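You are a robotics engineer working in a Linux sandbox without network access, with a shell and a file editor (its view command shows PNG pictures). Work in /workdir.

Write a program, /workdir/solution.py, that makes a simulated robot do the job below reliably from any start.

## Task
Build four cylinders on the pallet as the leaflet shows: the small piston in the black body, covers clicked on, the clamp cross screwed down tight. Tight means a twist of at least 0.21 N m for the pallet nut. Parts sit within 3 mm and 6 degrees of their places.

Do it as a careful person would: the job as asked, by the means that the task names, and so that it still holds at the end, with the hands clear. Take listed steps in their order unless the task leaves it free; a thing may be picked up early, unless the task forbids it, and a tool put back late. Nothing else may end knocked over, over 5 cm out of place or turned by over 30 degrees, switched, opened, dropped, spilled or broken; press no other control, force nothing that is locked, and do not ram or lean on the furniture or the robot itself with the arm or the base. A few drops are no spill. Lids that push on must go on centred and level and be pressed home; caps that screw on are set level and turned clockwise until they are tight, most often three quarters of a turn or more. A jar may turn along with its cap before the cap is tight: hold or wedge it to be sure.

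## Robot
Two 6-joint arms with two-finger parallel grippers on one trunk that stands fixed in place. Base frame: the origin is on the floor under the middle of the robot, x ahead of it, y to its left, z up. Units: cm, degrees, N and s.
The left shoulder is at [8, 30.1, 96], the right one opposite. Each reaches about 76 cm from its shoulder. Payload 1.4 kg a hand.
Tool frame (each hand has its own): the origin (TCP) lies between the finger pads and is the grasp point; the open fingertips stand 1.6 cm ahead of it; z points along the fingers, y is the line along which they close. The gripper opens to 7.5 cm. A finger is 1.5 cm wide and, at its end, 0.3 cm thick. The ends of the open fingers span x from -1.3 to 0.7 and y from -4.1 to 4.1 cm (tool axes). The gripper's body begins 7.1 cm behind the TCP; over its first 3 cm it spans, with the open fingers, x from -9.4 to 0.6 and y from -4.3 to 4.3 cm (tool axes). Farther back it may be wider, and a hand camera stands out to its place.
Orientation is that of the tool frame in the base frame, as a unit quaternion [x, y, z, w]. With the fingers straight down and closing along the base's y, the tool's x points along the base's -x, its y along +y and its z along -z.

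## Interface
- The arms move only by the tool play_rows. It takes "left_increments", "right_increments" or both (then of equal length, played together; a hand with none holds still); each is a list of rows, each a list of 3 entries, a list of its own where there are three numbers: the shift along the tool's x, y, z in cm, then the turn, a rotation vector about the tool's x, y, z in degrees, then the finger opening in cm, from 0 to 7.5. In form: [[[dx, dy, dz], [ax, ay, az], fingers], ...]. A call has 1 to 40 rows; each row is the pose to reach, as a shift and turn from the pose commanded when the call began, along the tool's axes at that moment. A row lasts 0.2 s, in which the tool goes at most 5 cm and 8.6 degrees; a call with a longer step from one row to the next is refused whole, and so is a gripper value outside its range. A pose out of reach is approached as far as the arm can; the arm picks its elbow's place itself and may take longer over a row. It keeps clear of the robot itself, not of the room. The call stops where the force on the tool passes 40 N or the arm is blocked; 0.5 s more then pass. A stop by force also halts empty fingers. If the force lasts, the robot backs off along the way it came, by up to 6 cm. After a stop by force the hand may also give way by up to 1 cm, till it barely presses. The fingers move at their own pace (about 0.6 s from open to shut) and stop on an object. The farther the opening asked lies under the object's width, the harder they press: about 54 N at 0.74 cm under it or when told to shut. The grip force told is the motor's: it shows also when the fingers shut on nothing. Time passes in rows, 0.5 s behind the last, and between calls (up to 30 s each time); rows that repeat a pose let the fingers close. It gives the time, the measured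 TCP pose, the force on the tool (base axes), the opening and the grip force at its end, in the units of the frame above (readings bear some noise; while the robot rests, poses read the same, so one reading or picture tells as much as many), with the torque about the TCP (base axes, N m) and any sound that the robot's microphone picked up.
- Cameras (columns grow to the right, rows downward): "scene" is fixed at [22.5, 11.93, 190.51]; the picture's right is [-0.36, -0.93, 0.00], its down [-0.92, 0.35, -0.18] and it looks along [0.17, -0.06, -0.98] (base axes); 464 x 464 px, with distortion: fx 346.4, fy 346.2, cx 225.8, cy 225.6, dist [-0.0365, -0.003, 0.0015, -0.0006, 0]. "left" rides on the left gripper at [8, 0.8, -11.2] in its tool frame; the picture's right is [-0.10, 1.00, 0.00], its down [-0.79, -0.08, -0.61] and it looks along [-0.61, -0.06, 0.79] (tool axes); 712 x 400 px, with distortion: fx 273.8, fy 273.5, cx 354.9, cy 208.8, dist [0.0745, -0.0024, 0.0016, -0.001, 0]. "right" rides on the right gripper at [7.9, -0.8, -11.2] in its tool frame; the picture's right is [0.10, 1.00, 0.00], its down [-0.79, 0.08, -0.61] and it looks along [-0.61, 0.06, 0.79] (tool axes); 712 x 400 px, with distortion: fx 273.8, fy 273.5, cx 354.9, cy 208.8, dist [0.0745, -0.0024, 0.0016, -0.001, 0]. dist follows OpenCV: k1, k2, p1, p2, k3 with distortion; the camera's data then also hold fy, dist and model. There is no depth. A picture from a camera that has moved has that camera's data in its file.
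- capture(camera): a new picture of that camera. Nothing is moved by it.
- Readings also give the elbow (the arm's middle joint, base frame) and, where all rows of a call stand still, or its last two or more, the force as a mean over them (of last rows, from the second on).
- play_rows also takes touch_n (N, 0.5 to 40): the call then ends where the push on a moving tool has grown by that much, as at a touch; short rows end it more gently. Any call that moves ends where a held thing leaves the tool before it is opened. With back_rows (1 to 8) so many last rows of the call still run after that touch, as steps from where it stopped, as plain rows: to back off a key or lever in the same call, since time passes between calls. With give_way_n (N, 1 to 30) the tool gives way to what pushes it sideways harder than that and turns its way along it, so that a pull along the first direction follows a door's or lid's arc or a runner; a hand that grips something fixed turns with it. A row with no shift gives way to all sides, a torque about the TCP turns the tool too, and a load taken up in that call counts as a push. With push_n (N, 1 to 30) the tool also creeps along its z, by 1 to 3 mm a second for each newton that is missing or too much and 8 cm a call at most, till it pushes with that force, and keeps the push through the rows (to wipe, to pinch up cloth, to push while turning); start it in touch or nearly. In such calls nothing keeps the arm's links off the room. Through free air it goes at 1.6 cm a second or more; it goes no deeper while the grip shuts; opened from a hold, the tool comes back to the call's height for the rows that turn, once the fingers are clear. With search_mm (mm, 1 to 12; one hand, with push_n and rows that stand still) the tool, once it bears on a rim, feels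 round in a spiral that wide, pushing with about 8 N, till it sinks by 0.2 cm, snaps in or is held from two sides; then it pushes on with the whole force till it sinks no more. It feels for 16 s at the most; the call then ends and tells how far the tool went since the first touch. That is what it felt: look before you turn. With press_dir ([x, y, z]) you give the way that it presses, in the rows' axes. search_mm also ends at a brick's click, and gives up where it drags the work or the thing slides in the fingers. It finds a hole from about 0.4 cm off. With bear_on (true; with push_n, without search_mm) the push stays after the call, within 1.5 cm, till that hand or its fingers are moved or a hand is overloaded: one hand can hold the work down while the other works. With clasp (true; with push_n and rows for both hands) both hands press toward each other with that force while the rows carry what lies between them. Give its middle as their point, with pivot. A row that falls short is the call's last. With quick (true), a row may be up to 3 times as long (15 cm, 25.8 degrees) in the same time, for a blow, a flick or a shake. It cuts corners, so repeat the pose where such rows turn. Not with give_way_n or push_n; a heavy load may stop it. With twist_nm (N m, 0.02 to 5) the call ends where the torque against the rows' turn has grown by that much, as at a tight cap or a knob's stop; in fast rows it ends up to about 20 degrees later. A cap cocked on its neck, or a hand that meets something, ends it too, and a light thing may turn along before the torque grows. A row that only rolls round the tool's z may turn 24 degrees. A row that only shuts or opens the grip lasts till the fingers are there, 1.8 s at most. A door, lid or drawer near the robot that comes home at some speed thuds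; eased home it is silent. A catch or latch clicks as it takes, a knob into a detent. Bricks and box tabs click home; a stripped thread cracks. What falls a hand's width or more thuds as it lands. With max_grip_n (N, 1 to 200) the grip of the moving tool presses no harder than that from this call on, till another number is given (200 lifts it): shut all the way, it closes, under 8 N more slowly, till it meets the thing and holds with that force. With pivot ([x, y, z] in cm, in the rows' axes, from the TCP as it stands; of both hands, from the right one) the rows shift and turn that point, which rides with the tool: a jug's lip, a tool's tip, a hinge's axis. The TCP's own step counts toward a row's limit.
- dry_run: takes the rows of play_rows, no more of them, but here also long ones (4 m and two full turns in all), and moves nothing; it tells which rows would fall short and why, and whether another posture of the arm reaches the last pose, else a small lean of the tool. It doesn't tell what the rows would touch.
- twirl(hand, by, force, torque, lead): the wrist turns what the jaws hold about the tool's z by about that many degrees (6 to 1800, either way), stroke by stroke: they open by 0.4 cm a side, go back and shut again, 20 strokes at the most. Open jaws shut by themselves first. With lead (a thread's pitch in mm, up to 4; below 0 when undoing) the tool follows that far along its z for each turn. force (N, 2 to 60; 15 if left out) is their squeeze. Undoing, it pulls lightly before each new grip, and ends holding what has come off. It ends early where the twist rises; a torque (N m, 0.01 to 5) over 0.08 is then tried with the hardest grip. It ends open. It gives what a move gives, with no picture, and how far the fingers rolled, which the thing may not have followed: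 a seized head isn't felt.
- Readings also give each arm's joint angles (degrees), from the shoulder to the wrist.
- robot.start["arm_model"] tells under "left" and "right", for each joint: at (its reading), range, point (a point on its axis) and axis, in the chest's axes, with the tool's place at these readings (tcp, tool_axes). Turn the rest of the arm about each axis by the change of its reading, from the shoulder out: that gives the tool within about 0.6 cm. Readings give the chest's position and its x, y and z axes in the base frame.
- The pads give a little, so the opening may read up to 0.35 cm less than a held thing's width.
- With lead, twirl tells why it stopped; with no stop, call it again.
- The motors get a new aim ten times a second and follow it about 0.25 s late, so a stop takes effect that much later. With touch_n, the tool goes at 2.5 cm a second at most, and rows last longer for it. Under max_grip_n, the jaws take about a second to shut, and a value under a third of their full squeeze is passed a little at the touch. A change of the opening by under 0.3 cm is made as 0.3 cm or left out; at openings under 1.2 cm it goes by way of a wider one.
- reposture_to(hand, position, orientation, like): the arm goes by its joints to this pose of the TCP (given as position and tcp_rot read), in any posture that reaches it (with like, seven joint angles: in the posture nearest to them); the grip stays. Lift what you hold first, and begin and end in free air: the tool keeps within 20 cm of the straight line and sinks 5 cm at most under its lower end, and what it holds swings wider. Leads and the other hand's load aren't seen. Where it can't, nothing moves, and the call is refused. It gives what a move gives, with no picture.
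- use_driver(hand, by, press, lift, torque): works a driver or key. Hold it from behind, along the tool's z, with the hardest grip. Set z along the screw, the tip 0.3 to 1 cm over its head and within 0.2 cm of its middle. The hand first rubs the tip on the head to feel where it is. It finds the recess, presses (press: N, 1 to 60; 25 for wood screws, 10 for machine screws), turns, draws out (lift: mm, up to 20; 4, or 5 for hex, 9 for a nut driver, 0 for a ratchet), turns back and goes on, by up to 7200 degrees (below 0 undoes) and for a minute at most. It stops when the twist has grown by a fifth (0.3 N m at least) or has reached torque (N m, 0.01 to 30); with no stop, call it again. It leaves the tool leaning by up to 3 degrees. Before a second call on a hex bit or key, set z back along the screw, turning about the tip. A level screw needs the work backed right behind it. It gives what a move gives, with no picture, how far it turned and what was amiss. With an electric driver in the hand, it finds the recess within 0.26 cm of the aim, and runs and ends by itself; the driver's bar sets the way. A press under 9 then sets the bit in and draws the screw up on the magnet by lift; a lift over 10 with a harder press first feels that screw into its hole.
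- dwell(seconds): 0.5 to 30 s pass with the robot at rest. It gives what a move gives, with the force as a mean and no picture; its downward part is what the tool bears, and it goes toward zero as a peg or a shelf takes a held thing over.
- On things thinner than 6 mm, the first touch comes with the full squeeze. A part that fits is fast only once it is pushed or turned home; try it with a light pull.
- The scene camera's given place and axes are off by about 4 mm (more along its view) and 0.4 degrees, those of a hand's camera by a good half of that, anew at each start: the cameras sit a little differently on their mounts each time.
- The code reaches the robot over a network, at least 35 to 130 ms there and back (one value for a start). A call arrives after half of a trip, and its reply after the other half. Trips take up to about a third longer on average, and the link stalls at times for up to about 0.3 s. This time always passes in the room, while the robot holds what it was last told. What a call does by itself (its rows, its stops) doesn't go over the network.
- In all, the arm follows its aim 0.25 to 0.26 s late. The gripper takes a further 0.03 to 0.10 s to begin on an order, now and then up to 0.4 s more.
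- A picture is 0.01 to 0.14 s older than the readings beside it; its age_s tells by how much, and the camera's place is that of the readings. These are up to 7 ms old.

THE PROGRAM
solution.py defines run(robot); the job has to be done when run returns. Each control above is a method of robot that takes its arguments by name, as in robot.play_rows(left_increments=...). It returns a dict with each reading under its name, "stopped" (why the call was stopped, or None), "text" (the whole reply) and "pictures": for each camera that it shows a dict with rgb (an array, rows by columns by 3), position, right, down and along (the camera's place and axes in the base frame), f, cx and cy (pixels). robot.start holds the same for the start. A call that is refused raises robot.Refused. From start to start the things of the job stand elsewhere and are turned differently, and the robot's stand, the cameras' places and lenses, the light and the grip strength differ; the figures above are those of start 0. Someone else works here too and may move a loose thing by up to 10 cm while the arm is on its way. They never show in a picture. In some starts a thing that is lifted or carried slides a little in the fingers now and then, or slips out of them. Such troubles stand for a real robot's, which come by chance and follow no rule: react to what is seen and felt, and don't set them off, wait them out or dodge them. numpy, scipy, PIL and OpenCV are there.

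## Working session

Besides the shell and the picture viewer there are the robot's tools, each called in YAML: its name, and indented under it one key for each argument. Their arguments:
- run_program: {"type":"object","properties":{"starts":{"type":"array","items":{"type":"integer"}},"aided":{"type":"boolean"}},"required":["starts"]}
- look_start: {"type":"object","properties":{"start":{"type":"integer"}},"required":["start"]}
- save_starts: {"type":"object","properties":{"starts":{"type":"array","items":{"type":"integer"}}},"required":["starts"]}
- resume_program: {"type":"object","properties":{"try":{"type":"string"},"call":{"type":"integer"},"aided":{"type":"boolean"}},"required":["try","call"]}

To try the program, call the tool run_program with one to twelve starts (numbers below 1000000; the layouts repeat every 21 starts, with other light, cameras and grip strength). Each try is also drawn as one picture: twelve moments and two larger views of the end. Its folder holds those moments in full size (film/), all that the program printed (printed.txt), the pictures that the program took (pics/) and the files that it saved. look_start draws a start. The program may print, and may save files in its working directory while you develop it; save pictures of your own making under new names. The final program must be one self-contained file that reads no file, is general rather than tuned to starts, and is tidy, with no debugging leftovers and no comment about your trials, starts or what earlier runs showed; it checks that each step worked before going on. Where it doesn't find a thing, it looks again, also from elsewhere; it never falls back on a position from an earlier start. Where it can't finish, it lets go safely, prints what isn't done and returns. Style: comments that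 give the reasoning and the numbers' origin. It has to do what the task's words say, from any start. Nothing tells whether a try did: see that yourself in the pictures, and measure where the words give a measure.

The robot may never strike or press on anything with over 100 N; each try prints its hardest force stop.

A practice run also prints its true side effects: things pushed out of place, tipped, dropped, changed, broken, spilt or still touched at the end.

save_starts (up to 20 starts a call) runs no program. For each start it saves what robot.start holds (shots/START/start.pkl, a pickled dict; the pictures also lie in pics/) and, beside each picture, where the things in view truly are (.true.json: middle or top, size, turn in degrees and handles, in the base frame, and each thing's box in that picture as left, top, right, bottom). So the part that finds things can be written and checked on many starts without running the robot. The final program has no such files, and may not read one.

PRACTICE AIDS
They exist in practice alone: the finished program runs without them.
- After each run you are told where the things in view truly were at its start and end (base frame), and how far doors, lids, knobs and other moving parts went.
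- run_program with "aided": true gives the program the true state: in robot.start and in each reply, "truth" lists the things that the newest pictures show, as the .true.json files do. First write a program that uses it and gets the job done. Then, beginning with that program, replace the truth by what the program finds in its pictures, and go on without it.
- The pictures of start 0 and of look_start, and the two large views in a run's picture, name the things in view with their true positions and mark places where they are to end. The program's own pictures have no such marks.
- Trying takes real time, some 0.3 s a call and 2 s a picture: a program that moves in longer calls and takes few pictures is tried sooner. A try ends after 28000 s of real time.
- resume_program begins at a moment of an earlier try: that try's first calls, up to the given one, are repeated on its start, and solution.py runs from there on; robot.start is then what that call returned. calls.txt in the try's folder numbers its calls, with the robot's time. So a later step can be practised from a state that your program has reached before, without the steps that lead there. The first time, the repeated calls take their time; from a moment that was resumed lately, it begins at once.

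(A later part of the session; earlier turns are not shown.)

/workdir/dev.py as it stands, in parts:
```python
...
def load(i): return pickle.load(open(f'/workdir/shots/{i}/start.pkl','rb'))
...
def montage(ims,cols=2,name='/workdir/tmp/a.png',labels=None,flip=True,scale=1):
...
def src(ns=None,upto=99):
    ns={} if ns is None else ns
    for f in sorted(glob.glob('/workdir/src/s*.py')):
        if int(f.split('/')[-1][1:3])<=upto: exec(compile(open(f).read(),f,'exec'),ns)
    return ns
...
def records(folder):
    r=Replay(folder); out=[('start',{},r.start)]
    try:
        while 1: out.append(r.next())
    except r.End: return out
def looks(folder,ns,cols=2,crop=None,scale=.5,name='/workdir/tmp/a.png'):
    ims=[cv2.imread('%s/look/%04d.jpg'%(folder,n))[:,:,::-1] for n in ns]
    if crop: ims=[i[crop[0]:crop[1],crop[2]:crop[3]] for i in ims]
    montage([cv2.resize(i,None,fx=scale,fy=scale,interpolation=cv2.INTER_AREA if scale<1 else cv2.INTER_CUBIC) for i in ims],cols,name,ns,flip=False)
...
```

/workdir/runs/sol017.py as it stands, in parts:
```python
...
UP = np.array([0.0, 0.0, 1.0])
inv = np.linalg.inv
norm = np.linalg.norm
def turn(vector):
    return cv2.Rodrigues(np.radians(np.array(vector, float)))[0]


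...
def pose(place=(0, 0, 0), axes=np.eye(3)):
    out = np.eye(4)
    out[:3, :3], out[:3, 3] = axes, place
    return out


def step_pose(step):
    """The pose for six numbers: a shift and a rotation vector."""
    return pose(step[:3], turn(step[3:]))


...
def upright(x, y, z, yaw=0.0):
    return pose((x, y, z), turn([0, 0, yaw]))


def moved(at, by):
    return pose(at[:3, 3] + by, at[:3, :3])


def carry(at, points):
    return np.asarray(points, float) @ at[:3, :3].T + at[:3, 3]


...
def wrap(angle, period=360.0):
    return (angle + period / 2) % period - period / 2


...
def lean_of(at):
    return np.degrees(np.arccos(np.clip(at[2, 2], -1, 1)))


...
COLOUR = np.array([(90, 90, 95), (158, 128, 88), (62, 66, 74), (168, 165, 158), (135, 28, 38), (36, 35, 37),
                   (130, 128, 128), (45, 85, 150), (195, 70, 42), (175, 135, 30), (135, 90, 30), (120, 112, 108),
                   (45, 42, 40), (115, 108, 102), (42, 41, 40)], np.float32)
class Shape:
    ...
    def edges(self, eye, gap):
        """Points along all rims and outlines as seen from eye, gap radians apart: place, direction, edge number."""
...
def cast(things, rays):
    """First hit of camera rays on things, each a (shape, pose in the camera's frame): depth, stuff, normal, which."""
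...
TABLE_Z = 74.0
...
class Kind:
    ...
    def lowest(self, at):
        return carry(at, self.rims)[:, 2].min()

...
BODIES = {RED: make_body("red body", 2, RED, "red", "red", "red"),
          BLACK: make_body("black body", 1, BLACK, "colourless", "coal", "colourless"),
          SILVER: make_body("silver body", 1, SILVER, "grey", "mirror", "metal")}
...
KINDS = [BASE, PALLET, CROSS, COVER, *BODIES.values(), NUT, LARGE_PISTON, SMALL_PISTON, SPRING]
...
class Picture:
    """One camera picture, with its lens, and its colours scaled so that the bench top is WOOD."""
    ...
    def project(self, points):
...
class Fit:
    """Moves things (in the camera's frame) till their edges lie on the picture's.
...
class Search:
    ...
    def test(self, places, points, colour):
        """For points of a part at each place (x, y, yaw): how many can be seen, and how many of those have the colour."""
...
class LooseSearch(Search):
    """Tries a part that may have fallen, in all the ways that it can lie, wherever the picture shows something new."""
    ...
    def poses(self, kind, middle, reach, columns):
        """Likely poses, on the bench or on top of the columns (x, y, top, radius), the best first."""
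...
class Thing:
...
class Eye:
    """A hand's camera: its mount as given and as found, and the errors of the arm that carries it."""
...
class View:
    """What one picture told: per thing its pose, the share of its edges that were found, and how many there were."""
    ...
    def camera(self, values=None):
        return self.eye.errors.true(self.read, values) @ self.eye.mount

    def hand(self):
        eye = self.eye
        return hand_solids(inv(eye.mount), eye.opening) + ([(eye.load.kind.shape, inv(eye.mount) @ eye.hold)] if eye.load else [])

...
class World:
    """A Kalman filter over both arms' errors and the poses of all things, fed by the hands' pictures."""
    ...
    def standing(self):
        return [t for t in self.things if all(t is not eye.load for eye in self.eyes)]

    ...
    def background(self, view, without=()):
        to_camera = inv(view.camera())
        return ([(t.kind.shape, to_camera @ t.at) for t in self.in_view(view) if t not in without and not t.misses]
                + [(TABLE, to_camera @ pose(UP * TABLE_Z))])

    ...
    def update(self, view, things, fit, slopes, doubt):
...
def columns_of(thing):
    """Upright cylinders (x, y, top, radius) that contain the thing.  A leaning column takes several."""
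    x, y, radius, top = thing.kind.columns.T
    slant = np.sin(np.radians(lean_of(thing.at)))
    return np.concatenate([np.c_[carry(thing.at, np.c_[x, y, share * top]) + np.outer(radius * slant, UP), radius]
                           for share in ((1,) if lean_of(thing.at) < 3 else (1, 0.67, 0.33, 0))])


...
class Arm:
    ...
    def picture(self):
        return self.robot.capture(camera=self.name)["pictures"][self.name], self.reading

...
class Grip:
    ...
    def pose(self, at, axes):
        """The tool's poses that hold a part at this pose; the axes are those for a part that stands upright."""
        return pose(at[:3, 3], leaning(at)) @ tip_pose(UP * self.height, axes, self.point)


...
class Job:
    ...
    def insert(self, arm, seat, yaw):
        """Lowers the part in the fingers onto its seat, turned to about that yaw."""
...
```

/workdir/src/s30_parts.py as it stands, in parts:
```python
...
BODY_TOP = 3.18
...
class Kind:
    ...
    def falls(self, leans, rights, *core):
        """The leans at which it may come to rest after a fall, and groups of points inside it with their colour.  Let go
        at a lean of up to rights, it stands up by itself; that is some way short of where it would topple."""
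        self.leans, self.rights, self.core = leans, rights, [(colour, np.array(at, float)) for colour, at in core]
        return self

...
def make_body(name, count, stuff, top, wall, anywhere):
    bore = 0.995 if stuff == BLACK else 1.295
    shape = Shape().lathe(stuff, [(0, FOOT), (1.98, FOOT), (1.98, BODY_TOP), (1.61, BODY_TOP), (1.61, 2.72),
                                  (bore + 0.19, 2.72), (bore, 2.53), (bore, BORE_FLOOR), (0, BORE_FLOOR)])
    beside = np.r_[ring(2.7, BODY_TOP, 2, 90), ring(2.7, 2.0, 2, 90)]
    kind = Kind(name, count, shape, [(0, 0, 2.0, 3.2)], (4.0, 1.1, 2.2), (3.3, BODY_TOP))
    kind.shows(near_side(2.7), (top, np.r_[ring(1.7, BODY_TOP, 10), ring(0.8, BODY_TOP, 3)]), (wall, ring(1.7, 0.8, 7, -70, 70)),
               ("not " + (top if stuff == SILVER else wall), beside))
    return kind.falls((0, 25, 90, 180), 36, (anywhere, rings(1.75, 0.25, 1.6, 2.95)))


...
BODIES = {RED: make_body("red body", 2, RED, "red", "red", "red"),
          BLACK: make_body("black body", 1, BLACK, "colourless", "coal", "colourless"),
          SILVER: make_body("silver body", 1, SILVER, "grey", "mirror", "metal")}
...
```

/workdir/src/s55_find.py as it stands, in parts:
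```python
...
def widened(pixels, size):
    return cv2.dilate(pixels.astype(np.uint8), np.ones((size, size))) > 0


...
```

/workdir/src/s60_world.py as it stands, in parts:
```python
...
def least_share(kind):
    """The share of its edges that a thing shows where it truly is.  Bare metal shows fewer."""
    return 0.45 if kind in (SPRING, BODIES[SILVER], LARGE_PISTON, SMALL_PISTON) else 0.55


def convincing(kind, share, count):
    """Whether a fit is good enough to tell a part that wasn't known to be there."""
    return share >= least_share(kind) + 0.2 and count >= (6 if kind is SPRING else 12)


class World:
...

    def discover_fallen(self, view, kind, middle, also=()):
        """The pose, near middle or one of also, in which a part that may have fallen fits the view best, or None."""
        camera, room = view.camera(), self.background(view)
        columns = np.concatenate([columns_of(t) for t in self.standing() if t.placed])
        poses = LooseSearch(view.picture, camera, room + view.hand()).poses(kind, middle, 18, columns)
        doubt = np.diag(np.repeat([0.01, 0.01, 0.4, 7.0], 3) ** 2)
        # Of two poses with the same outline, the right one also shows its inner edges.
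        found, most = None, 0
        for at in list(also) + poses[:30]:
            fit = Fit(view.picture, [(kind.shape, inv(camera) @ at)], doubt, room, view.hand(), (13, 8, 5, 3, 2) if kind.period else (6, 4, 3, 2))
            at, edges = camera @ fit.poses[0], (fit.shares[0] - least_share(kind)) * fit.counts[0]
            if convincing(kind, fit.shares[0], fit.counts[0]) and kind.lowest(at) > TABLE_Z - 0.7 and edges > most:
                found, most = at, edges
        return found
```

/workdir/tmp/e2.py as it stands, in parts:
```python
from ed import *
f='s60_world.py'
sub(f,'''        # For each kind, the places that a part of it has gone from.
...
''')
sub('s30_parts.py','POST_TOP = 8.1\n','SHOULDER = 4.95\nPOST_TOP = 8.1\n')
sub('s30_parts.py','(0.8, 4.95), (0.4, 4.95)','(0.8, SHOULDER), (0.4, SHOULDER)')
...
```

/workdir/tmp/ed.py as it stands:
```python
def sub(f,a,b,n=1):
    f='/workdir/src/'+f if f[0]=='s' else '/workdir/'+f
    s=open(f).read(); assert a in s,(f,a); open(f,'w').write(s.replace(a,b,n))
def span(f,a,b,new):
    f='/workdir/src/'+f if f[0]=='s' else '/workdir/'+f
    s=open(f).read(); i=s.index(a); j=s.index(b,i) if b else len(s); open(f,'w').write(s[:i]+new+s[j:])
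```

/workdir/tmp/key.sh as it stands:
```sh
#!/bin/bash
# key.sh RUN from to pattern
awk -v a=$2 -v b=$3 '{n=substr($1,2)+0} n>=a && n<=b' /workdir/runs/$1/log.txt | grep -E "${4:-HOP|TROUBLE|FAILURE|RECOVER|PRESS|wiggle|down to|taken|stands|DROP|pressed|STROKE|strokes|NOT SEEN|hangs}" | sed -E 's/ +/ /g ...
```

```bash
cd /workdir && cat tmp/dump.py; ls tmp/ds; sed -n '1,/^class LooseSearch/p' src/s55_find.py; cat tmp/ed.py; df -h /workdir | tail -1; du -sh runs
```

```text
# dump.py RUN sol.py : replays, stores the world before and after each look
import sys,os,pickle,copy; sys.path.insert(0,'/workdir')
import dev,numpy as np
run,sol=sys.argv[1:3]
os.makedirs('/workdir/tmp/ds/'+run,exist_ok=True); os.chdir('/workdir/tmp/ds/'+run)
src=open(sol).read().replace("cv2.imwrite('look/","0 and cv2.imwrite('look/")
S={}; exec(compile(src,sol,'exec'),S)
out=[]
def snap(w):
    ix=lambda t: w.things.index(t) if t in w.things else None
    return copy.deepcopy(dict(things=[{**vars(t),'kind':t.kind.name} for t in w.things],doubt=w.doubt.astype(np.float64),
      eyes=[dict(mount=e.mount,given_mount=e.given_mount,gain=e.gain,opening=e.opening,hold=e.hold,taken=e.taken,load=ix(e.load),values=e.errors.values,posture=e.errors.posture) for e in w.eyes]))
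ov=S['World'].open_view; ln=S['World'].learn; cur={}
def open_view(self,eye,data,rd):
    cur.clear(); cur.update(n=S['_R'][0].n,eye=self.eyes.index(eye),before=snap(self),read=rd); return ov(self,eye,data,rd)
def learn(self,view,scatter=None):
    ln(self,view,scatter); a=snap(self); del a['doubt']
    out.append({**cur,'after':a,'tool':view.camera()@np.linalg.inv(view.eye.mount),'scatter':{self.things.index(t):v for t,v in (scatter or {}).items() if t in self.things},
       'shares':{self.things.index(t):(view.shares[t],view.counts[t]) for t in view.shares if t in self.things}})
S['World'].open_view,S['World'].learn=open_view,learn
r=dev.Replay('/workdir/runs/'+run)
try: S['run'](r)
except r.End: pass
pickle.dump(out,open('looks.pkl','wb')); print(run,len(out))
012_start0
012_start1
012_start2
012_start3
012_start4
012_start6
012_start7
012_start8
014_start1
014_start10
014_start11
014_start12
014_start13
014_start15
014_start2
014_start6
014_start8
014_start9
# ---------------------------------------------------------------- finding parts in a picture


# The black body's wall shows a quarter of the wood's brightness, and the silver one's three quarters.
BLACK_WALL = 0.45


def widened(pixels, size):
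    return cv2.dilate(pixels.astype(np.uint8), np.ones((size, size))) > 0


def colour_maps(picture):
    """For each colour name, the pixels that may be of it.  Ratios between the channels hardly change in a shadow."""
    r, g, b = np.moveaxis(cv2.GaussianBlur(picture.rgb, (0, 0), 0.5) + 4, -1, 0)
    warm, yellow, bright = np.log(r / g), np.log(g / b), (r + g + b) / (COLOUR[WOOD].sum() + 12)
    wood = (abs(warm - 0.205) < 0.1) & (abs(yellow - 0.36) < 0.13) & (bright > 0.45) & (bright < 1.45)
    plain = (abs(warm - 0.03) < 0.17) & (abs(yellow) < 0.24)
    colourless = (abs(warm - 0.08) < 0.26) & (abs(yellow - 0.05) < 0.3)
    red = (warm > 0.6) & (yellow < 0.2)
    black = (bright < 0.56) & (yellow < 0.33) & (warm > -0.25)
    brass = (yellow > 0.52) & (warm > 0.18) & (warm < 0.7)
    maps = {"wood": wood, "white": plain & (bright > 0.85), "grey": plain & (bright > 0.3),
            "dark grey": (abs(warm + 0.04) < 0.2) & (abs(yellow + 0.06) < 0.25) & (bright > 0.25) & (bright < 1.15),
            "red": red, "orange": (warm > 0.55) & (yellow > 0.1), "blue": (warm < -0.22) & (yellow < -0.25),
            "yellow": (yellow > 0.7) & (warm < 0.5), "black": black, "brass": brass,
            "colourless": colourless, "coal": colourless & (bright < BLACK_WALL + 0.05),
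            "mirror": (bright > BLACK_WALL) & (abs(warm - 0.12) < 0.2) & (abs(yellow - 0.2) < 0.3)}
    maps.update({"not " + name: ~pixels for name, pixels in maps.items()})
    maps["steel"] = ~wood & ~brass & (abs(warm - 0.12) < 0.32)
    maps["metal"] = maps["steel"] | maps["mirror"]
    maps["near red"] = widened(red, 9)
    return maps


class Search:
    """Tries each kind of part at all places of the bench top that one picture shows."""

    def __init__(self, picture, eye, solids):
        self.picture, self.eye, self.to_camera = picture, eye, inv(eye)
        self.maps = colour_maps(picture)
        # How far away the known things and the fingers are, at every third pixel.
        u, v = np.meshgrid(np.arange(1, picture.width + 1, 3), np.arange(1, picture.height + 1, 3))
        self.rays = picture.rays(np.c_[u.ravel(), v.ravel()])
        self.known, self.margin = np.full(u.shape, 1e4, np.float32), 1.5
        self.explain(solids)

    def explain(self, solids):
        depth = cast(solids, self.rays)[0].reshape(self.known.shape).astype(np.float32)
        self.known = np.minimum(self.known, cv2.erode(depth, np.ones((3, 3))))

    def test(self, places, points, colour):
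        """For points of a part at each place (x, y, yaw): how many can be seen, and how many of those have the colour."""
        c, s = np.cos(places[:, 2:]), np.sin(places[:, 2:])
        spots = np.stack([places[:, :1] + c * points[:, 0] - s * points[:, 1], places[:, 1:2] + s * points[:, 0] + c * points[:, 1],
                          TABLE_Z + points[:, 2] + 0 * c], -1)
        spots = carry(self.to_camera, spots)
        pixels = self.picture.project(spots)
        seen = self.picture.inside(pixels, 1) & (spots[..., 2] > 3)
        u, v = np.moveaxis(np.rint(pixels * seen[..., None]).astype(int), -1, 0)
        seen &= self.known[v // 3, u // 3] > spots[..., 2] + self.margin
        return seen.sum(1), (seen & self.maps[colour][v, u]).sum(1)

    def grid(self, kind, middle, reach):
        """Places within reach of middle at which the kind is worth trying, each with the yaw toward the camera."""
        gap = np.clip(0.25 * kind.radius, 0.22, 0.5 if kind is CROSS else 0.9)
        x, y = [a.ravel() for a in np.meshgrid(*[np.arange(m - reach, m + reach, gap) for m in middle])]
        # Beyond 50 cm a spring is under 9 pixels wide, and within 18 degrees of level all things hide each other.
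        away = np.hypot(x - self.eye[0, 3], y - self.eye[1, 3])
        near = (away < min(50 if kind.radius < 2.1 else 60, 3.1 * (self.eye[2, 3] - TABLE_Z))) & (np.hypot(x - middle[0], y - middle[1]) < reach)
        return np.c_[x, y, np.arctan2(self.eye[1, 3] - y, self.eye[0, 3] - x)][near]

    def places(self, kind):
        """Likely poses of the kind standing on the bench, the best first, with their scores."""
        places = self.grid(kind, (52, 5), 62)
        colour, points = kind.probes[0]
        if kind.period:
            hub = np.r_[ring(0.9, 1.0, 4)] if kind is CROSS else ring(4.0, 0.9, 8)
            seen, right = self.test(places, hub, colour)
            places = places[(right >= 0.45 * seen) & (right >= 3)]
            yaws = np.radians(np.arange(0, min(kind.period, 180), 7.5))
            places = np.c_[np.repeat(places[:, :2], len(yaws), 0), np.tile(yaws, len(places))]
        else:
            places = places[self.test(places, points[[0, len(points) // 2]], colour)[1] > 0]
        score = np.ones(len(places))
        for colour, points in kind.probes + [("wood", kind.around)]:
            seen, right = self.test(places, points, colour)
            share = right / np.maximum(seen, 1)
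            keep = (share >= (0.75 if colour == "wood" and not kind.period else 0.65)) & (seen >= 0.5 * len(points))
            places, score = places[keep], (score * share * (seen / len(points)) ** 0.2)[keep]
        found = []
        while len(places) and len(found) < kind.count + 2:
            best = places[score.argmax()]
            close = norm(places[:, :2] - best[:2], axis=1) < 1.5 * kind.radius
            # All places that do about as well surround the true one.
            top = close & (score > 0.93 * score.max())
            found.append((upright(*places[top, :2].mean(0), TABLE_Z, np.degrees(best[2])), score.max()))
            places, score = places[~close], score[~close]
        return found

    def wood_at(self, spots, height=0.0):
        """Which of these places (x, y) show bare wood, or wood behind them if they lie higher."""
        return self.test(np.c_[spots, np.zeros(len(spots))], UP[None] * height, "wood")[1] > 0


class LooseSearch(Search):
def sub(f,a,b,n=1):
    f='/workdir/src/'+f if f[0]=='s' else '/workdir/'+f
    s=open(f).read(); assert a in s,(f,a); open(f,'w').write(s.replace(a,b,n))
def span(f,a,b,new):
    f='/workdir/src/'+f if f[0]=='s' else '/workdir/'+f
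    s=open(f).read(); i=s.index(a); j=s.index(b,i) if b else len(s); open(f,'w').write(s[:i]+new+s[j:])
/dev/vda        252G  6.0G   76G   8% /
4.1G	runs
```

```bash
cd /workdir && (for s in 28 34; do python tmp/dump.py 017_start$s /workdir/runs/sol017.py; done > tmp/d1.txt 2>&1 & for s in 13 31; do python tmp/dump.py 017_start$s /workdir/runs/sol017.py; done > tmp/d2.txt 2>&1; wait); cat tmp/d1.txt tmp/d2.txt; tmp/key.sh 017_start13 0 9999 'FORCED|FALLEN' 150
```

```text
Stopped, since no red body is within reach.  Not done: the bodies in their rings, the pistons, the springs, the covers clicked on, the clamp cross, the nut screwed tight.
real 63 cpu 63
017_start28 46
Stopped, since no silver body is within reach.  Not done: the bodies in their rings, the pistons, the springs, the covers clicked on, the clamp cross, the nut screwed tight.
real 67 cpu 65
017_start34 62
Stopped, since SHORT RUN OK.  Not done: the pistons, the springs, the covers clicked on, the clamp cross, the nut screwed tight.
real 125 cpu 127
017_start13 101
Stopped, since SHORT RUN OK.  Not done: the pistons, the springs, the covers clicked on, the clamp cross, the nut screwed tight.
real 94 cpu 147
017_start31 150
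[40 53] FORCED DROP pallet 11 22 0
[46 61] FALLEN? pallet [48.05 20.71 74.7] lean 7
[48 66] FALLEN pallet [47.99 20.74 74.71] lean 7 .9501664201183436 540.7
[79 104] FORCED DROP black body 6 10 0
[92 125] FALLEN? black body [41.21 -1.3 75.53] lean 94
[94 129] FALLEN black body [41.29 -1.4 75.46] lean 93 .7830188679245284 21.2
[102 147] FALLEN? black body [49.06 2.15 76.59] lean 98
[125 185] FALLEN? black body [59.55 7.16 76.16] lean 92
[127 189] FALLEN black body [59.69 6.97 76.05] lean 90 .8702422145328719 57.8
[149 215] FALLEN? black body [43.86 23.14 77.32] lean 178
[155 226] FALLEN? black body [42.43 23.31 75.3] lean 24
[167 246] FALLEN? black body [41.99 23.45 75.94] lean 90
[169 250] FALLEN black body [42.07 23.4 75.89] lean 89 .994540491355778 54.95
[192 279] FALLEN? black body [47.4 7.29 75.76] lean 36
[227 331] FORCED DROP red body 11 13 0
[235 343] FALLEN? red body [49.27 6.2 75.85] lean 1
[237 347] FALLEN red body [49.21 6.16 75.95] lean 0 .9359795134443024 39.04
[280 396] FORCED DROP silver body 9 18 45
[289 409] FALLEN? silver body [45.75 28.05 74.94] lean 26
```

```bash
cd /workdir && cat > tmp/fl.py <<'E'
import sys,pickle,time; sys.path.insert(0,'/workdir')
import dev,numpy as np
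S=dev.src(); globals().update({k:v for k,v in S.items() if not k.startswith('__')})
np.set_printoptions(suppress=True, linewidth=200, precision=2)
KN={k.name:k for k in KINDS}
_c={}
def views(run,ns,kindname,drop_near=None):
    if run not in _c: _c.clear(); _c[run]=(dev.records('/workdir/runs/'+run),{l['n']:l for l in pickle.load(open(f'/workdir/tmp/ds/{run}/looks.pkl','rb'))})
    R,L=_c[run]; w=World(); out=[]
    st=L[ns[0]]['after']
    for d in st['things']:
        if d['kind']==kindname and not d['placed'] and drop_near is not None and norm(d['at'][:2,3]-drop_near)<4: continue
        t=Thing(KN[d['kind']],d['at'],d['slot']); vars(t).update({**d,'kind':t.kind}); w.things.append(t)
    for n in ns:
        l=L[n]; e=l['after']['eyes'][l['eye']]; eye=Eye((1,-1)[l['eye']],e['given_mount'],0); eye.mount,eye.gain,eye.opening=e['mount'],e['gain'],e['opening']
        eye.errors.values,eye.errors.posture=e['values'],e['posture']
        out.append(View(Picture(list(R[n][2]['pictures'].values())[0],e['gain']),eye,l['read']))
    return w,out
CASES=[('017_start28',(144,146),'red body',(48,8.5)),('017_start28',(102,104),'black body',(55,3.5)),
('017_start34',(206,208),'silver body',(44.7,10.9)),('017_start34',(101,103),'black body',(60.7,3.5)),('017_start34',(183,185),'red body',(42.8,-.9)),
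('017_start31',(196,198),'red body',(39.7,32.9)),('017_start31',(258,260),'black body',(37.7,-8.6)),('017_start31',(308,310),'black body',(40.6,26.4)),('017_start31',(421,423),'red body',(38.1,15.2)),
('017_start13',(92,94),'black body',(41.2,-1.3)),('017_start13',(102,104),'black body',(49,2.1)),('017_start13',(125,127),'black body',(59.6,7.1)),('017_start13',(149,151),'black body',(43,23.2)),
('017_start13',(192,194),'black body',(47.4,7.3)),('017_start13',(289,291),'silver body',(45.7,28))]
if __name__=='__main__':
  ims=[]
  for run,ns,name,place in CASES:
    w,V=views(run,ns,name,np.array(place))
    for v in V:
        u=v.picture.project(carry(inv(v.camera()),np.array([*place,76.5]))).astype(int)
        im=np.pad((255*(v.picture.raw/255.)**.7).astype(np.uint8),((60,60),(60,60),(0,0)))[u[1]+15:u[1]+105,u[0]+15:u[0]+105]
        ims.append(cv2.resize(im,(180,180),interpolation=cv2.INTER_CUBIC))
  dev.montage(ims,8,labels=[i//2 for i in range(len(ims))])
E
python tmp/fl.py
```

```text
(no output)
```

View /workdir/tmp/a.png

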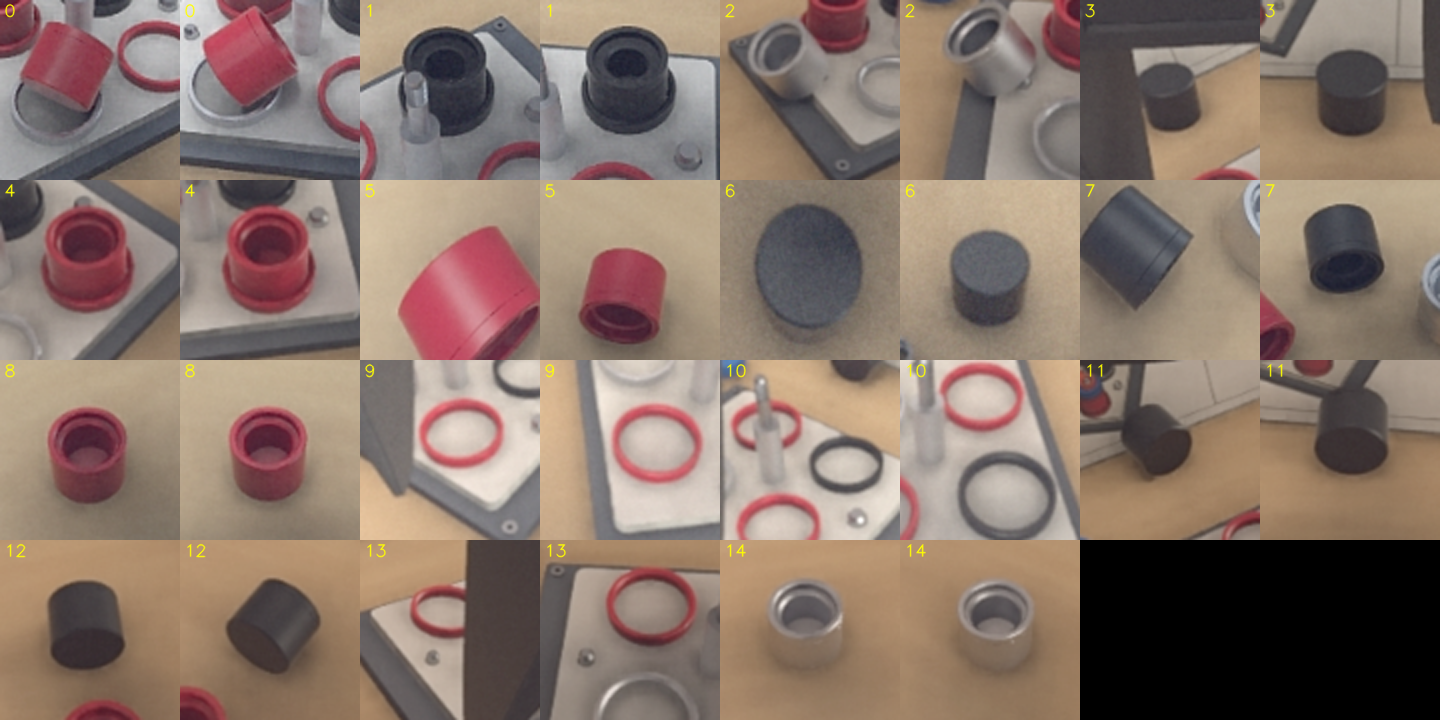

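```bash
cd /workdir && cat > tmp/fl2.py <<'E'
from fl import *
for k in BODIES.values(): k.leans=(0,25,50,90,135,180)
def joint(w,V,kind,at,cams,rooms):
    own=np.diag(np.repeat([0.4,10.0],3)**2); cam=np.diag(np.repeat([0.05,0.08],3)**2)
    for rnd,reaches in enumerate([(6,4,3,2),(3,2)]):
      for v,c,room in zip(V,cams,rooms):
        f=Fit(v.picture,[(kind.shape,inv(c)@at)],block_diag(cam,own),room,v.hand(),reaches)
        at=at@step_pose(f.state[6:]); own=f.doubt[6:,6:]+np.diag(np.repeat([0.03,0.5],3)**2)
        if f.counts[0]>=6 and f.shares[0]<0.5: return None
    fits=[Fit(v.picture,[(kind.shape,inv(c)@at)],block_diag(cam,np.diag(np.repeat([0.02,0.3],3)**2)),room,v.hand(),(2,)) for v,c,room in zip(V,cams,rooms)]
    return at,[f for f in fits if f.edges is not None]
for i,(run,ns,name,place) in enumerate(CASES):
    if len(sys.argv)>1 and str(i) not in sys.argv[1:]: continue
    t0=time.time(); w,V=views(run,ns,name,np.array(place)); kind=KN[name]
    cams=[v.camera() for v in V]; rooms=[w.background(v) for v in V]
    columns = np.concatenate([columns_of(t) for t in w.standing() if t.placed])
    LS=[LooseSearch(v.picture,c,r+v.hand()) for v,c,r in zip(V,cams,rooms)]
    res=[]
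    for j,L in enumerate(LS):
        P=L.poses(kind,place,5,columns)[:25]
        o=[j]+[k for k in range(len(V)) if k!=j]
        for at in P:
            r=joint(w,[V[k] for k in o],kind,at,[cams[k] for k in o],[rooms[k] for k in o])
            if r: res.append(r)
    def sc(r):
        F=r[1]; a=sum(f.edges.weight@(f.found*f.edges.change) for f in F); b=sum(f.edges.weight@f.edges.change for f in F)
        c=sum((f.found&~f.edges.change).sum() for f in F); d=sum((~f.edges.change).sum() for f in F)
        return a-0.6*b,a/max(b,1),b,c/max(d,1),d
    res.sort(key=lambda r:-sc(r)[0])
    if res:
        flip=pose(UP*kind.height,turn([180,0,0]))
        res[1:1]=[r for r in [joint(w,V,kind,res[0][0]@flip,cams,rooms)] if r]
    print(i,name,len(res),'%.0fs'%(time.time()-t0)); seen=[]
    for r in res:
        at=r[0]
        if any(norm(at[:3,2]-a[:3,2])<.15 and norm((at-a)[:3,3])<.5 for a in seen): continue
        seen.append(at)
        pts=carry(at,np.concatenate([p for _,p in kind.core]))-UP*TABLE_Z
        nw=np.sum([L.test(np.zeros((1,3)),pts,'new') for L in LS],0).ravel()
        print('    ',carry(at,UP*1.6),'lean %3.0f'%lean_of(at),'ev %.0f share %.2f/%d crease %.2f/%d'%sc(r),'new',nw,'low %.1f'%kind.lowest(at))
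        if len(seen)==3: break
E
cd tmp; python fl2.py 0 1 2 3 4 5 6 > o1.txt & python fl2.py 7 8 9 10 11 12 13 14 > o2.txt; wait; cat o1.txt o2.txt
```

```text
0 red body 10 5s
     [48.73  9.42 78.1 ] lean  65 ev 35 share 0.94/103 crease 0.93/60 new [48 47] low 75.6
     [48.66  9.42 78.2 ] lean 115 ev 36 share 0.94/106 crease 0.93/60 new [48 47] low 75.7
     [48.77  9.61 77.84] lean  97 ev 11 share 0.71/99 crease 0.28/79 new [47 46] low 75.7
1 black body 7 4s
     [55.31  3.42 77.22] lean  20 ev 13 share 0.79/68 crease 0.41/78 new [39 31] low 75.1
     [55.19  3.53 77.27] lean 171 ev 24 share 1.00/60 crease 0.44/36 new [43 35] low 75.4
     [55.02  3.57 77.49] lean  16 ev 12 share 0.79/63 crease 0.52/106 new [43 32] low 75.4
2 silver body 8 4s
     [46.29 11.13 77.4 ] lean 142 ev 8 share 0.72/64 crease 0.32/22 new [48 26] low 74.9
     [46.65 10.9  77.02] lean  33 ev 12 share 0.81/58 crease 0.41/91 new [46 20] low 74.7
     [47.88 11.18 75.88] lean  31 ev 5 share 0.71/42 crease 0.57/63 new [35 19] low 73.5
3 black body 7 3s
     [61.08  3.35 75.68] lean   2 ev 28 share 1.00/70 crease 0.19/52 new [35 33] low 74.1
     [61.11  3.35 75.72] lean 178 ev 20 share 0.90/68 crease 0.92/12 new [35 33] low 74.1
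4 red body 34 6s
     [42.71 -0.87 77.6 ] lean   8 ev 25 share 1.00/63 crease 0.64/108 new [48 41] low 75.8
     [42.81 -0.9  77.5 ] lean 174 ev 24 share 0.98/63 crease 0.80/46 new [48 43] low 75.7
     [42.86 -0.96 77.51] lean  11 ev 21 share 0.95/59 crease 0.56/125 new [48 43] low 75.6
5 red body 13 4s
     [38.36 32.1  76.18] lean  89 ev 45 share 0.99/116 crease 0.71/70 new [45 45] low 74.2
     [38.35 32.09 76.2 ] lean  91 ev 45 share 0.99/116 crease 0.85/27 new [46 46] low 74.2
     [38.1  31.93 76.45] lean  70 ev 11 share 0.70/116 crease 0.39/87 new [46 46] low 74.1
6 black body 4 2s
     [37.73 -8.66 75.72] lean 179 ev 51 share 0.99/129 crease 0.75/24 new [48 34] low 74.1
     [37.74 -8.67 75.72] lean   0 ev 50 share 0.98/130 crease 0.24/84 new [48 36] low 74.1
     [37.79 -8.85 75.9 ] lean  12 ev 16 share 0.73/131 crease 0.12/108 new [48 35] low 73.9
7 black body 3 4s
     [42.13 26.37 76.12] lean  90 ev 51 share 0.99/130 crease 0.52/61 new [48 48] low 74.1
     [42.15 26.35 76.07] lean  91 ev 48 share 1.00/120 crease 0.76/21 new [48 48] low 74.1
8 red body 18 3s
     [38.17 15.18 75.76] lean   0 ev 47 share 1.00/117 crease 0.84/101 new [48 48] low 74.2
     [38.17 15.18 75.77] lean 180 ev 46 share 1.00/116 crease 0.96/24 new [48 48] low 74.2
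     [38.22 15.22 75.83] lean 160 ev 24 share 0.81/116 crease 0.41/27 new [48 48] low 73.7
9 black body 5 3s
     [42.64 -0.72 76.17] lean 135 ev 15 share 0.85/60 crease 0.67/9 new [26 16] low 73.7
     [42.74 -0.39 75.77] lean  45 ev 4 share 0.65/74 crease 0.67/18 new [20 12] low 73.3
     [42.86 -1.22 76.13] lean 142 ev 11 share 0.78/60 crease 0.56/16 new [28 10] low 73.7
10 black body 5 3s
     [49.02  6.25 75.99] lean 137 ev 10 share 0.87/38 crease 0.50/6 new [21 10] low 73.5
     [49.02  6.27 75.94] lean  44 ev 7 share 0.73/49 crease 0.52/25 new [18 10] low 73.5
     [49.41  6.38 75.94] lean 134 ev 6 share 0.77/35 crease 0.40/5 new [21 10] low 73.4
11 black body 2 2s
     [62.25  7.28 75.24] lean 173 ev 5 share 0.70/56 crease 0.10/21 new [47 47] low 73.4
     [60.12  7.99 76.47] lean 135 ev -5 share 0.55/99 crease 0.00/9 new [48 44] low 74.0
12 black body 0 2s
13 black body 0 2s
14 silver body 7 3s
     [46.64 28.03 75.  ] lean   2 ev 10 share 0.78/55 crease 0.50/64 new [40 40] low 73.4
     [46.61 28.01 75.08] lean 174 ev 6 share 0.74/45 crease 1.00/24 new [42 42] low 73.3
     [46.36 28.06 75.33] lean   7 ev 8 share 0.73/60 crease 0.76/79 new [48 48] low 73.5
```

```bash
cd /workdir && cp -r src old/src_ctx7 && cat > tmp/e1.py <<'E'
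from ed import *
span('s55_find.py','class LooseSearch(Search):',None,'''class LooseSearch(Search):
    """One picture, made ready for the search for a part that may have fallen: it tells where it shows something new."""

    def __init__(self, picture, eye, room, hand):
        super().__init__(picture, eye, [])
        self.room, self.hand = room, hand
        depth, stuff, _, which = cast(room + hand, self.rays)
        # Such a part may touch the known things.
        self.known, self.margin = depth.reshape(self.known.shape), -0.4
        # New is what differs from the usual colour of the surface that should show there: by 12 % in hue or 30 % in light.
        small = cv2.resize(picture.rgb, self.known.shape[::-1], interpolation=cv2.INTER_AREA)
        colour, surfaces = np.log(small.reshape(-1, 3) + 4), which * len(COLOUR) + stuff
        for surface in np.unique(surfaces):
            colour[surfaces == surface] -= np.median(colour[surfaces == surface], 0)
        new = (abs(np.diff(colour)).max(1) > 0.12) | (abs(colour.mean(1)) > 0.3)
        new = cv2.resize(np.uint8(new & (stuff != FINGER)).reshape(self.known.shape), (picture.width, picture.height), interpolation=cv2.INTER_NEAREST)
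        new = cv2.morphologyEx(new, cv2.MORPH_OPEN, np.ones((5, 5)))
        self.maps.update({"new": new > 0, "near new": widened(new, 15)})

    def fit(self, kind, at, doubt, reaches):
        """A fit of the part alone.  The known things have told the camera's place to 0.05 cm and 0.08 degrees."""
        doubt = block_diag(np.diag(np.repeat([0.05, 0.08], 3) ** 2), doubt)
        return Fit(self.picture, [(kind.shape, self.to_camera @ at)], doubt, self.room, self.hand, reaches)


def loose_poses(searches, kind, middle, reach, columns):
    """Tries a part in all the ways that it can lie, on the bench or on top of the columns (x, y, top, radius).  Returns the
    poses that best suit the colours of all pictures, the best first."""
    grid, found = searches[0].grid(kind, middle, reach), []
    core = np.concatenate([points for _, points in kind.core])
    for floor in (0, 1.0, 1.8, 2.6, 5.0, 5.9):
        under = columns[abs(columns[:, 2] - TABLE_Z - floor) < 0.45]
        borne = grid[(norm(grid[:, None, :2] - under[:, :2], axis=-1) < under[:, 3] + 0.5 * kind.radius).any(1) | (floor == 0)]
        # A round part leans any way by its yaw alone.
        for lean, way in itertools.product(kind.leans if len(borne) else (), (0, 90, 180, 270)):
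            if way and not (lean and kind.period):
                continue
            rest = pose(axes=turn(turn(UP * way)[:, 1] * lean)) @ pose(-UP * core[:, 2].mean())
            lift = UP * (floor - kind.lowest(rest))
            rest, places = moved(rest, lift), borne[sum(search.test(borne, lift[None], "near new")[1] for search in searches) > 0]
            yaws = np.arange(0, kind.period, 7.5) if kind.period else np.arange(0, 360 if lean % 180 else 1, 15)
            places = np.c_[np.repeat(places[:, :2], len(yaws), 0), np.tile(np.radians(yaws), len(places))]
            score = np.ones(len(places))
            for colour, points, least in [(*group, 0.7) for group in kind.core] + [("new", core, 0.3)]:
                seen, right = np.sum([search.test(places, carry(rest, points), colour) for search in searches], 0)
                keep = (right >= least * seen) & (seen >= 0.5 * len(points))
                places, score = places[keep], (score * right / np.maximum(seen, 1) * (seen / len(points)) ** 0.2)[keep]
            for _ in range(4 * len(searches)):
                if len(places):
                    best = places[score.argmax()]
                    close = (norm(places[:, :2] - best[:2], axis=1) < 0.7 * kind.radius) & (abs(wrap(np.degrees(places[:, 2] - best[2]))) < 25)
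                    top = close & (places[:, 2] == best[2]) & (score > 0.97 * score.max())
                    found.append((score.max(), upright(*places[top, :2].mean(0), TABLE_Z, np.degrees(best[2])) @ rest))
                    places, score = places[~close], score[~close]
    return [at for _, at in sorted(found, key=lambda one: -one[0])]


class LooseFit:
    """One pose of a part, fitted to several pictures in turn.  It tells the share of the outline that is found, the
    outline's length, and how many more of the inner edges are found than the quarter that the grain feigns."""

    def __init__(self, searches, kind, at, spread=(0.4, 10.0)):
        doubt, self.share, self.count, self.inner = np.diag(np.repeat(spread, 3) ** 2), 0, 0, 0
        for reaches, search in itertools.product([(13, 8, 5, 3) if kind.period else (6, 4, 3), (2,)], searches):
            fit = search.fit(kind, at, doubt, reaches)
            if fit.counts[0] >= 6 and fit.shares[0] < 0.35:
                return
            at, doubt = at @ step_pose(fit.state[6:]), fit.doubt[6:, 6:] + np.diag(np.repeat([0.03, 0.5], 3) ** 2)
        self.at, found = at, 0
        for search in searches:
            fit = search.fit(kind, at, np.diag(np.repeat([0.02, 0.3], 3) ** 2), (2,))
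            if fit.edges:
                outline = fit.edges.weight * fit.edges.change
                found, self.count = found + outline @ fit.found, self.count + outline.sum()
                self.inner += (fit.found - 0.25) @ ~fit.edges.change
        self.share = found / max(self.count, 1)


''')
span('s60_world.py','    def discover_fallen(',None,'''    def loose_search(self, view):
        return LooseSearch(view.picture, view.camera(), self.background(view), view.hand())

    def discover_fallen(self, searches, kind, middle, reach, also=()):
        """The pose, within reach of middle or one of also, in which a part that may have fallen fits the pictures best; or None."""
        columns = np.concatenate([columns_of(t) for t in self.standing() if t.placed])
        fits = [LooseFit(searches, kind, at) for at in loose_poses(searches, kind, middle, reach, columns)[:25 * len(searches)]]
        fits += [LooseFit(searches, kind, at, (0.15, 1.5)) for at in also]
        fits = [fit for fit in fits if convincing(kind, fit.share, fit.count) and kind.lowest(fit.at) > TABLE_Z - 0.7]
        if not fits:
            return None
        best = max(fits, key=lambda fit: (fit.share - least_share(kind)) * fit.count + 0.15 * fit.inner)
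        if kind in BODIES.values():
            # Turned end for end a body has the same outline; only its bore tells which way it lies.
            twin = LooseFit(searches, kind, best.at @ pose(UP * BODY_TOP, turn([180, 0, 0])), (0.03, 0.5))
            best = max(best, twin, key=lambda fit: fit.inner if fit.count else -np.inf)
        note("    loose", len(fits), best.share, best.count, best.inner)
        return best.at


''')
sub('s55_find.py','''    maps["near red"] = widened(red, 9)''','''    maps["dark"] = colourless & ~maps["white"]
    maps["near red"] = widened(red, 9)''')
sub('s30_parts.py','"colourless", "coal", "colourless")','"colourless", "coal", "dark")')
sub('s30_parts.py','kind.falls((0, 25, 90, 180), 36,','kind.falls((0, 25, 55, 90, 180), 36,')
E
cd tmp && python e1.py && cat > fl2.py <<'E'
from fl import *
def note(*a): print('   ',*[round(x,2) if isinstance(x,float) else x for x in a],end='')
S['note']=note
for i,(run,ns,name,place) in enumerate(CASES):
    if len(sys.argv)>1 and str(i) not in sys.argv[1:]: continue
    w,V=views(run,ns,name,np.array(place)); kind=KN[name]
    LS=[w.loose_search(v) for v in V]
    for ss,reach in ((LS[:1],18),(LS,5)):
        t0=time.time(); print(i,name,len(ss),end='')
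        at=w.discover_fallen(ss,kind,place,reach)
        print('',None if at is None else (carry(at,UP*1.6),'lean %3.0f'%lean_of(at),'low %.1f'%kind.lowest(at)),'%.0fs'%(time.time()-t0))
E
python fl2.py 0 1 2 3 4 5 6 > o1.txt 2>&1 & python fl2.py 7 8 9 10 11 12 13 14 > o2.txt 2>&1; wait; cat o1.txt o2.txt | sed 's/array//; s/  */ /g'
```

```text
0 red body 1 loose 8 0.93 54.0 19.75 (([48.78, 9.36, 78.02]), 'lean 114', 'low 75.6') 2s
0 red body 2 loose 8 0.95 107.0 39.5 (([48.6 , 9.43, 78.26]), 'lean 115', 'low 75.8') 4s
1 black body 1 None 2s
1 black body 2 loose 9 0.97 59.0 81.75 (([54.95, 3.56, 77.46]), 'lean 1', 'low 75.9') 4s
2 silver body 1 None 1s
2 silver body 2 loose 4 0.86 58.8 20.0 (([46.68, 10.9 , 76.98]), 'lean 31', 'low 74.6') 4s
3 black body 1 loose 10 1.0 14.0 0.0 (([60.8 , 3.45, 75.68]), 'lean 1', 'low 74.1') 1s
3 black body 2 loose 13 1.0 69.0 7.25 (([61.05, 3.35, 75.72]), 'lean 178', 'low 74.1') 2s
4 red body 1 loose 15 0.97 30.0 42.5 (([42.84, -0.91, 77.47]), 'lean 0', 'low 75.9') 1s
4 red body 2 loose 20 0.98 60.0 81.25 (([42.8 , -0.91, 77.5 ]), 'lean 0', 'low 75.9') 4s
5 red body 1 loose 2 0.79 53.0 8.25 (([38.04, 31.91, 76.34]), 'lean 73', 'low 74.0') 1s
5 red body 2 loose 3 0.99 116.0 33.25 (([38.37, 32.1 , 76.17]), 'lean 89', 'low 74.2') 1s
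6 black body 1 loose 2 0.99 69.0 9.0 (([37.69, -8.63, 75.87]), 'lean 179', 'low 74.3') 1s
6 black body 2 None 1s
7 black body 1 None 1s
7 black body 2 loose 2 0.99 127.0 16.75 (([42.17, 26.35, 76.05]), 'lean 89', 'low 74.1') 1s
8 red body 1 loose 6 1.0 59.0 27.5 (([38.13, 15.2 , 75.74]), 'lean 0', 'low 74.2') 1s
8 red body 2 loose 10 1.0 117.0 64.75 (([38.17, 15.18, 75.77]), 'lean 0', 'low 74.2') 2s
9 black body 1 None 0s
9 black body 2 None 0s
10 black body 1 None 0s
10 black body 2 None 0s
11 black body 1 loose 3 0.88 33.0 1.75 (([61.23, 7.16, 75.98]), 'lean 88', 'low 73.9') 1s
11 black body 2 loose 2 0.9 84.0 8.5 (([61.43, 7.1 , 75.92]), 'lean 87', 'low 73.9') 2s
12 black body 1 loose 3 1.0 57.0 -3.0 (([43.6 , 23.17, 76.07]), 'lean 107', 'low 73.7') 1s
12 black body 2 loose 5 1.0 115.0 13.5 (([43.58, 23.18, 75.96]), 'lean 91', 'low 74.0') 2s
13 black body 1 loose 2 0.98 50.0 23.25 (([40.71, 19.13, 75.55]), 'lean 0', 'low 74.0') 1s
13 black body 2 None 2s
14 silver body 1 loose 7 0.82 36.6 2.5 (([45.08, 28.33, 76.42]), 'lean 27', 'low 74.2') 1s
14 silver body 2 loose 4 0.82 52.2 42.0 (([46.48, 28.02, 75.18]), 'lean 7', 'low 73.4') 2s
```

```bash
cd /workdir/tmp && cat > fl3.py <<'E'
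from fl import *
for i,nv in [(1,1),(2,1),(6,2),(7,1),(5,1),(14,2)]:
    run,ns,name,place=CASES[i]
    w,V=views(run,ns,name,np.array(place)); kind=KN[name]
    LS=[w.loose_search(v) for v in V][:nv]
    columns = np.concatenate([columns_of(t) for t in w.standing() if t.placed])
    P=loose_poses(LS,kind,place,18 if nv==1 else 5,columns)
    print(i,len(P),'near',sum(norm(carry(at,UP*1.6)[:2]-place)<3 for at in P))
    out=[]
    for k,at in enumerate(P):
        f=LooseFit(LS,kind,at)
        if f.share>.6: out.append((f.share,k,'%d: %s %.0f -> %s %.0f %.2f/%d low %.1f'%(k,carry(at,UP*1.6),lean_of(at),carry(f.at,UP*1.6),lean_of(f.at),f.share,f.count,kind.lowest(f.at))))
    for o in sorted(out)[::-1][:4]: print('   ',o[2])
E
python fl3.py | sed 's/  */ /g'
```

```text
1 98 near 29
 81: [54.5 4.5 77.38] 180 -> [54.87 3.73 77.61] 171 0.94/33 low 75.8
 80: [54.5 4.5 77.37] 0 -> [54.69 3.84 77.79] 5 0.88/34 low 76.1
 72: [54. 4. 78.17] 0 -> [54.21 4.01 78.31] 6 0.88/33 low 76.6
 73: [54. 4. 78.18] 180 -> [54.46 3.9 78.06] 175 0.86/28 low 76.3
2 77 near 20
 50: [47.2 11.4 78.06] 25 -> [46.72 11.32 77.7 ] 30 0.74/34 low 75.3
 29: [45.7 11.9 77.52] 55 -> [45.7 11.66 77.62] 59 0.72/33 low 75.1
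 45: [45.2 11.4 78.32] 55 -> [45.14 11.61 78.24] 63 0.71/34 low 75.8
 55: [46.7 11.4 76.58] 180 -> [46.84 11.22 76.63] 174 0.68/25 low 74.9
6 40 near 20
7 20 near 0
5 18 near 18
 13: [37.95 31.9 76.52] 55 -> [38.04 31.91 76.34] 73 0.79/53 low 74.0
 2: [38.2 31.9 76.26] 25 -> [38.27 32.03 76.01] 40 0.77/53 low 73.6
 11: [38.2 31.9 76.52] 55 -> [38.22 31.94 76.5 ] 47 0.71/55 low 74.0
 1: [38.45 32.15 75.98] 90 -> [38.4 31.91 76.61] 82 0.66/59 low 74.4
14 40 near 40
 0: [46.2 28. 75.57] 0 -> [46.48 28.02 75.18] 7 0.82/52 low 73.4
 8: [46.45 28. 75.58] 180 -> [46.36 28.07 75.38] 172 0.73/60 low 73.6
 7: [46.08 27.88 75.98] 90 -> [45.99 27.93 75.61] 87 0.72/62 low 73.6
 1: [46.2 28. 76.26] 25 -> [46.17 28.02 75.65] 14 0.67/69 low 73.7
```

```bash
cd /workdir/tmp && cat > fl3.py <<'E'
from fl import *
ims=[]
for i,nv in [(6,2),(7,2),(1,2),(2,2)]:
    run,ns,name,place=CASES[i]
    w,V=views(run,ns,name,np.array(place)); kind=KN[name]
    LS=[w.loose_search(v) for v in V][:nv]
    for L in LS:
        im=(255*(L.picture.raw/255.)**.7).astype(np.uint8)
        m=np.dstack([L.maps['new'],L.maps[kind.core[0][0]],cv2.resize(np.uint8(L.known<12),im.shape[1::-1])>0]).astype(np.uint8)*255
        ims+=[cv2.resize(x,None,fx=.5,fy=.5,interpolation=cv2.INTER_AREA) for x in (im,m)]
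dev.montage(ims,4)
E
python fl3.py
```

```text
(no output)
```

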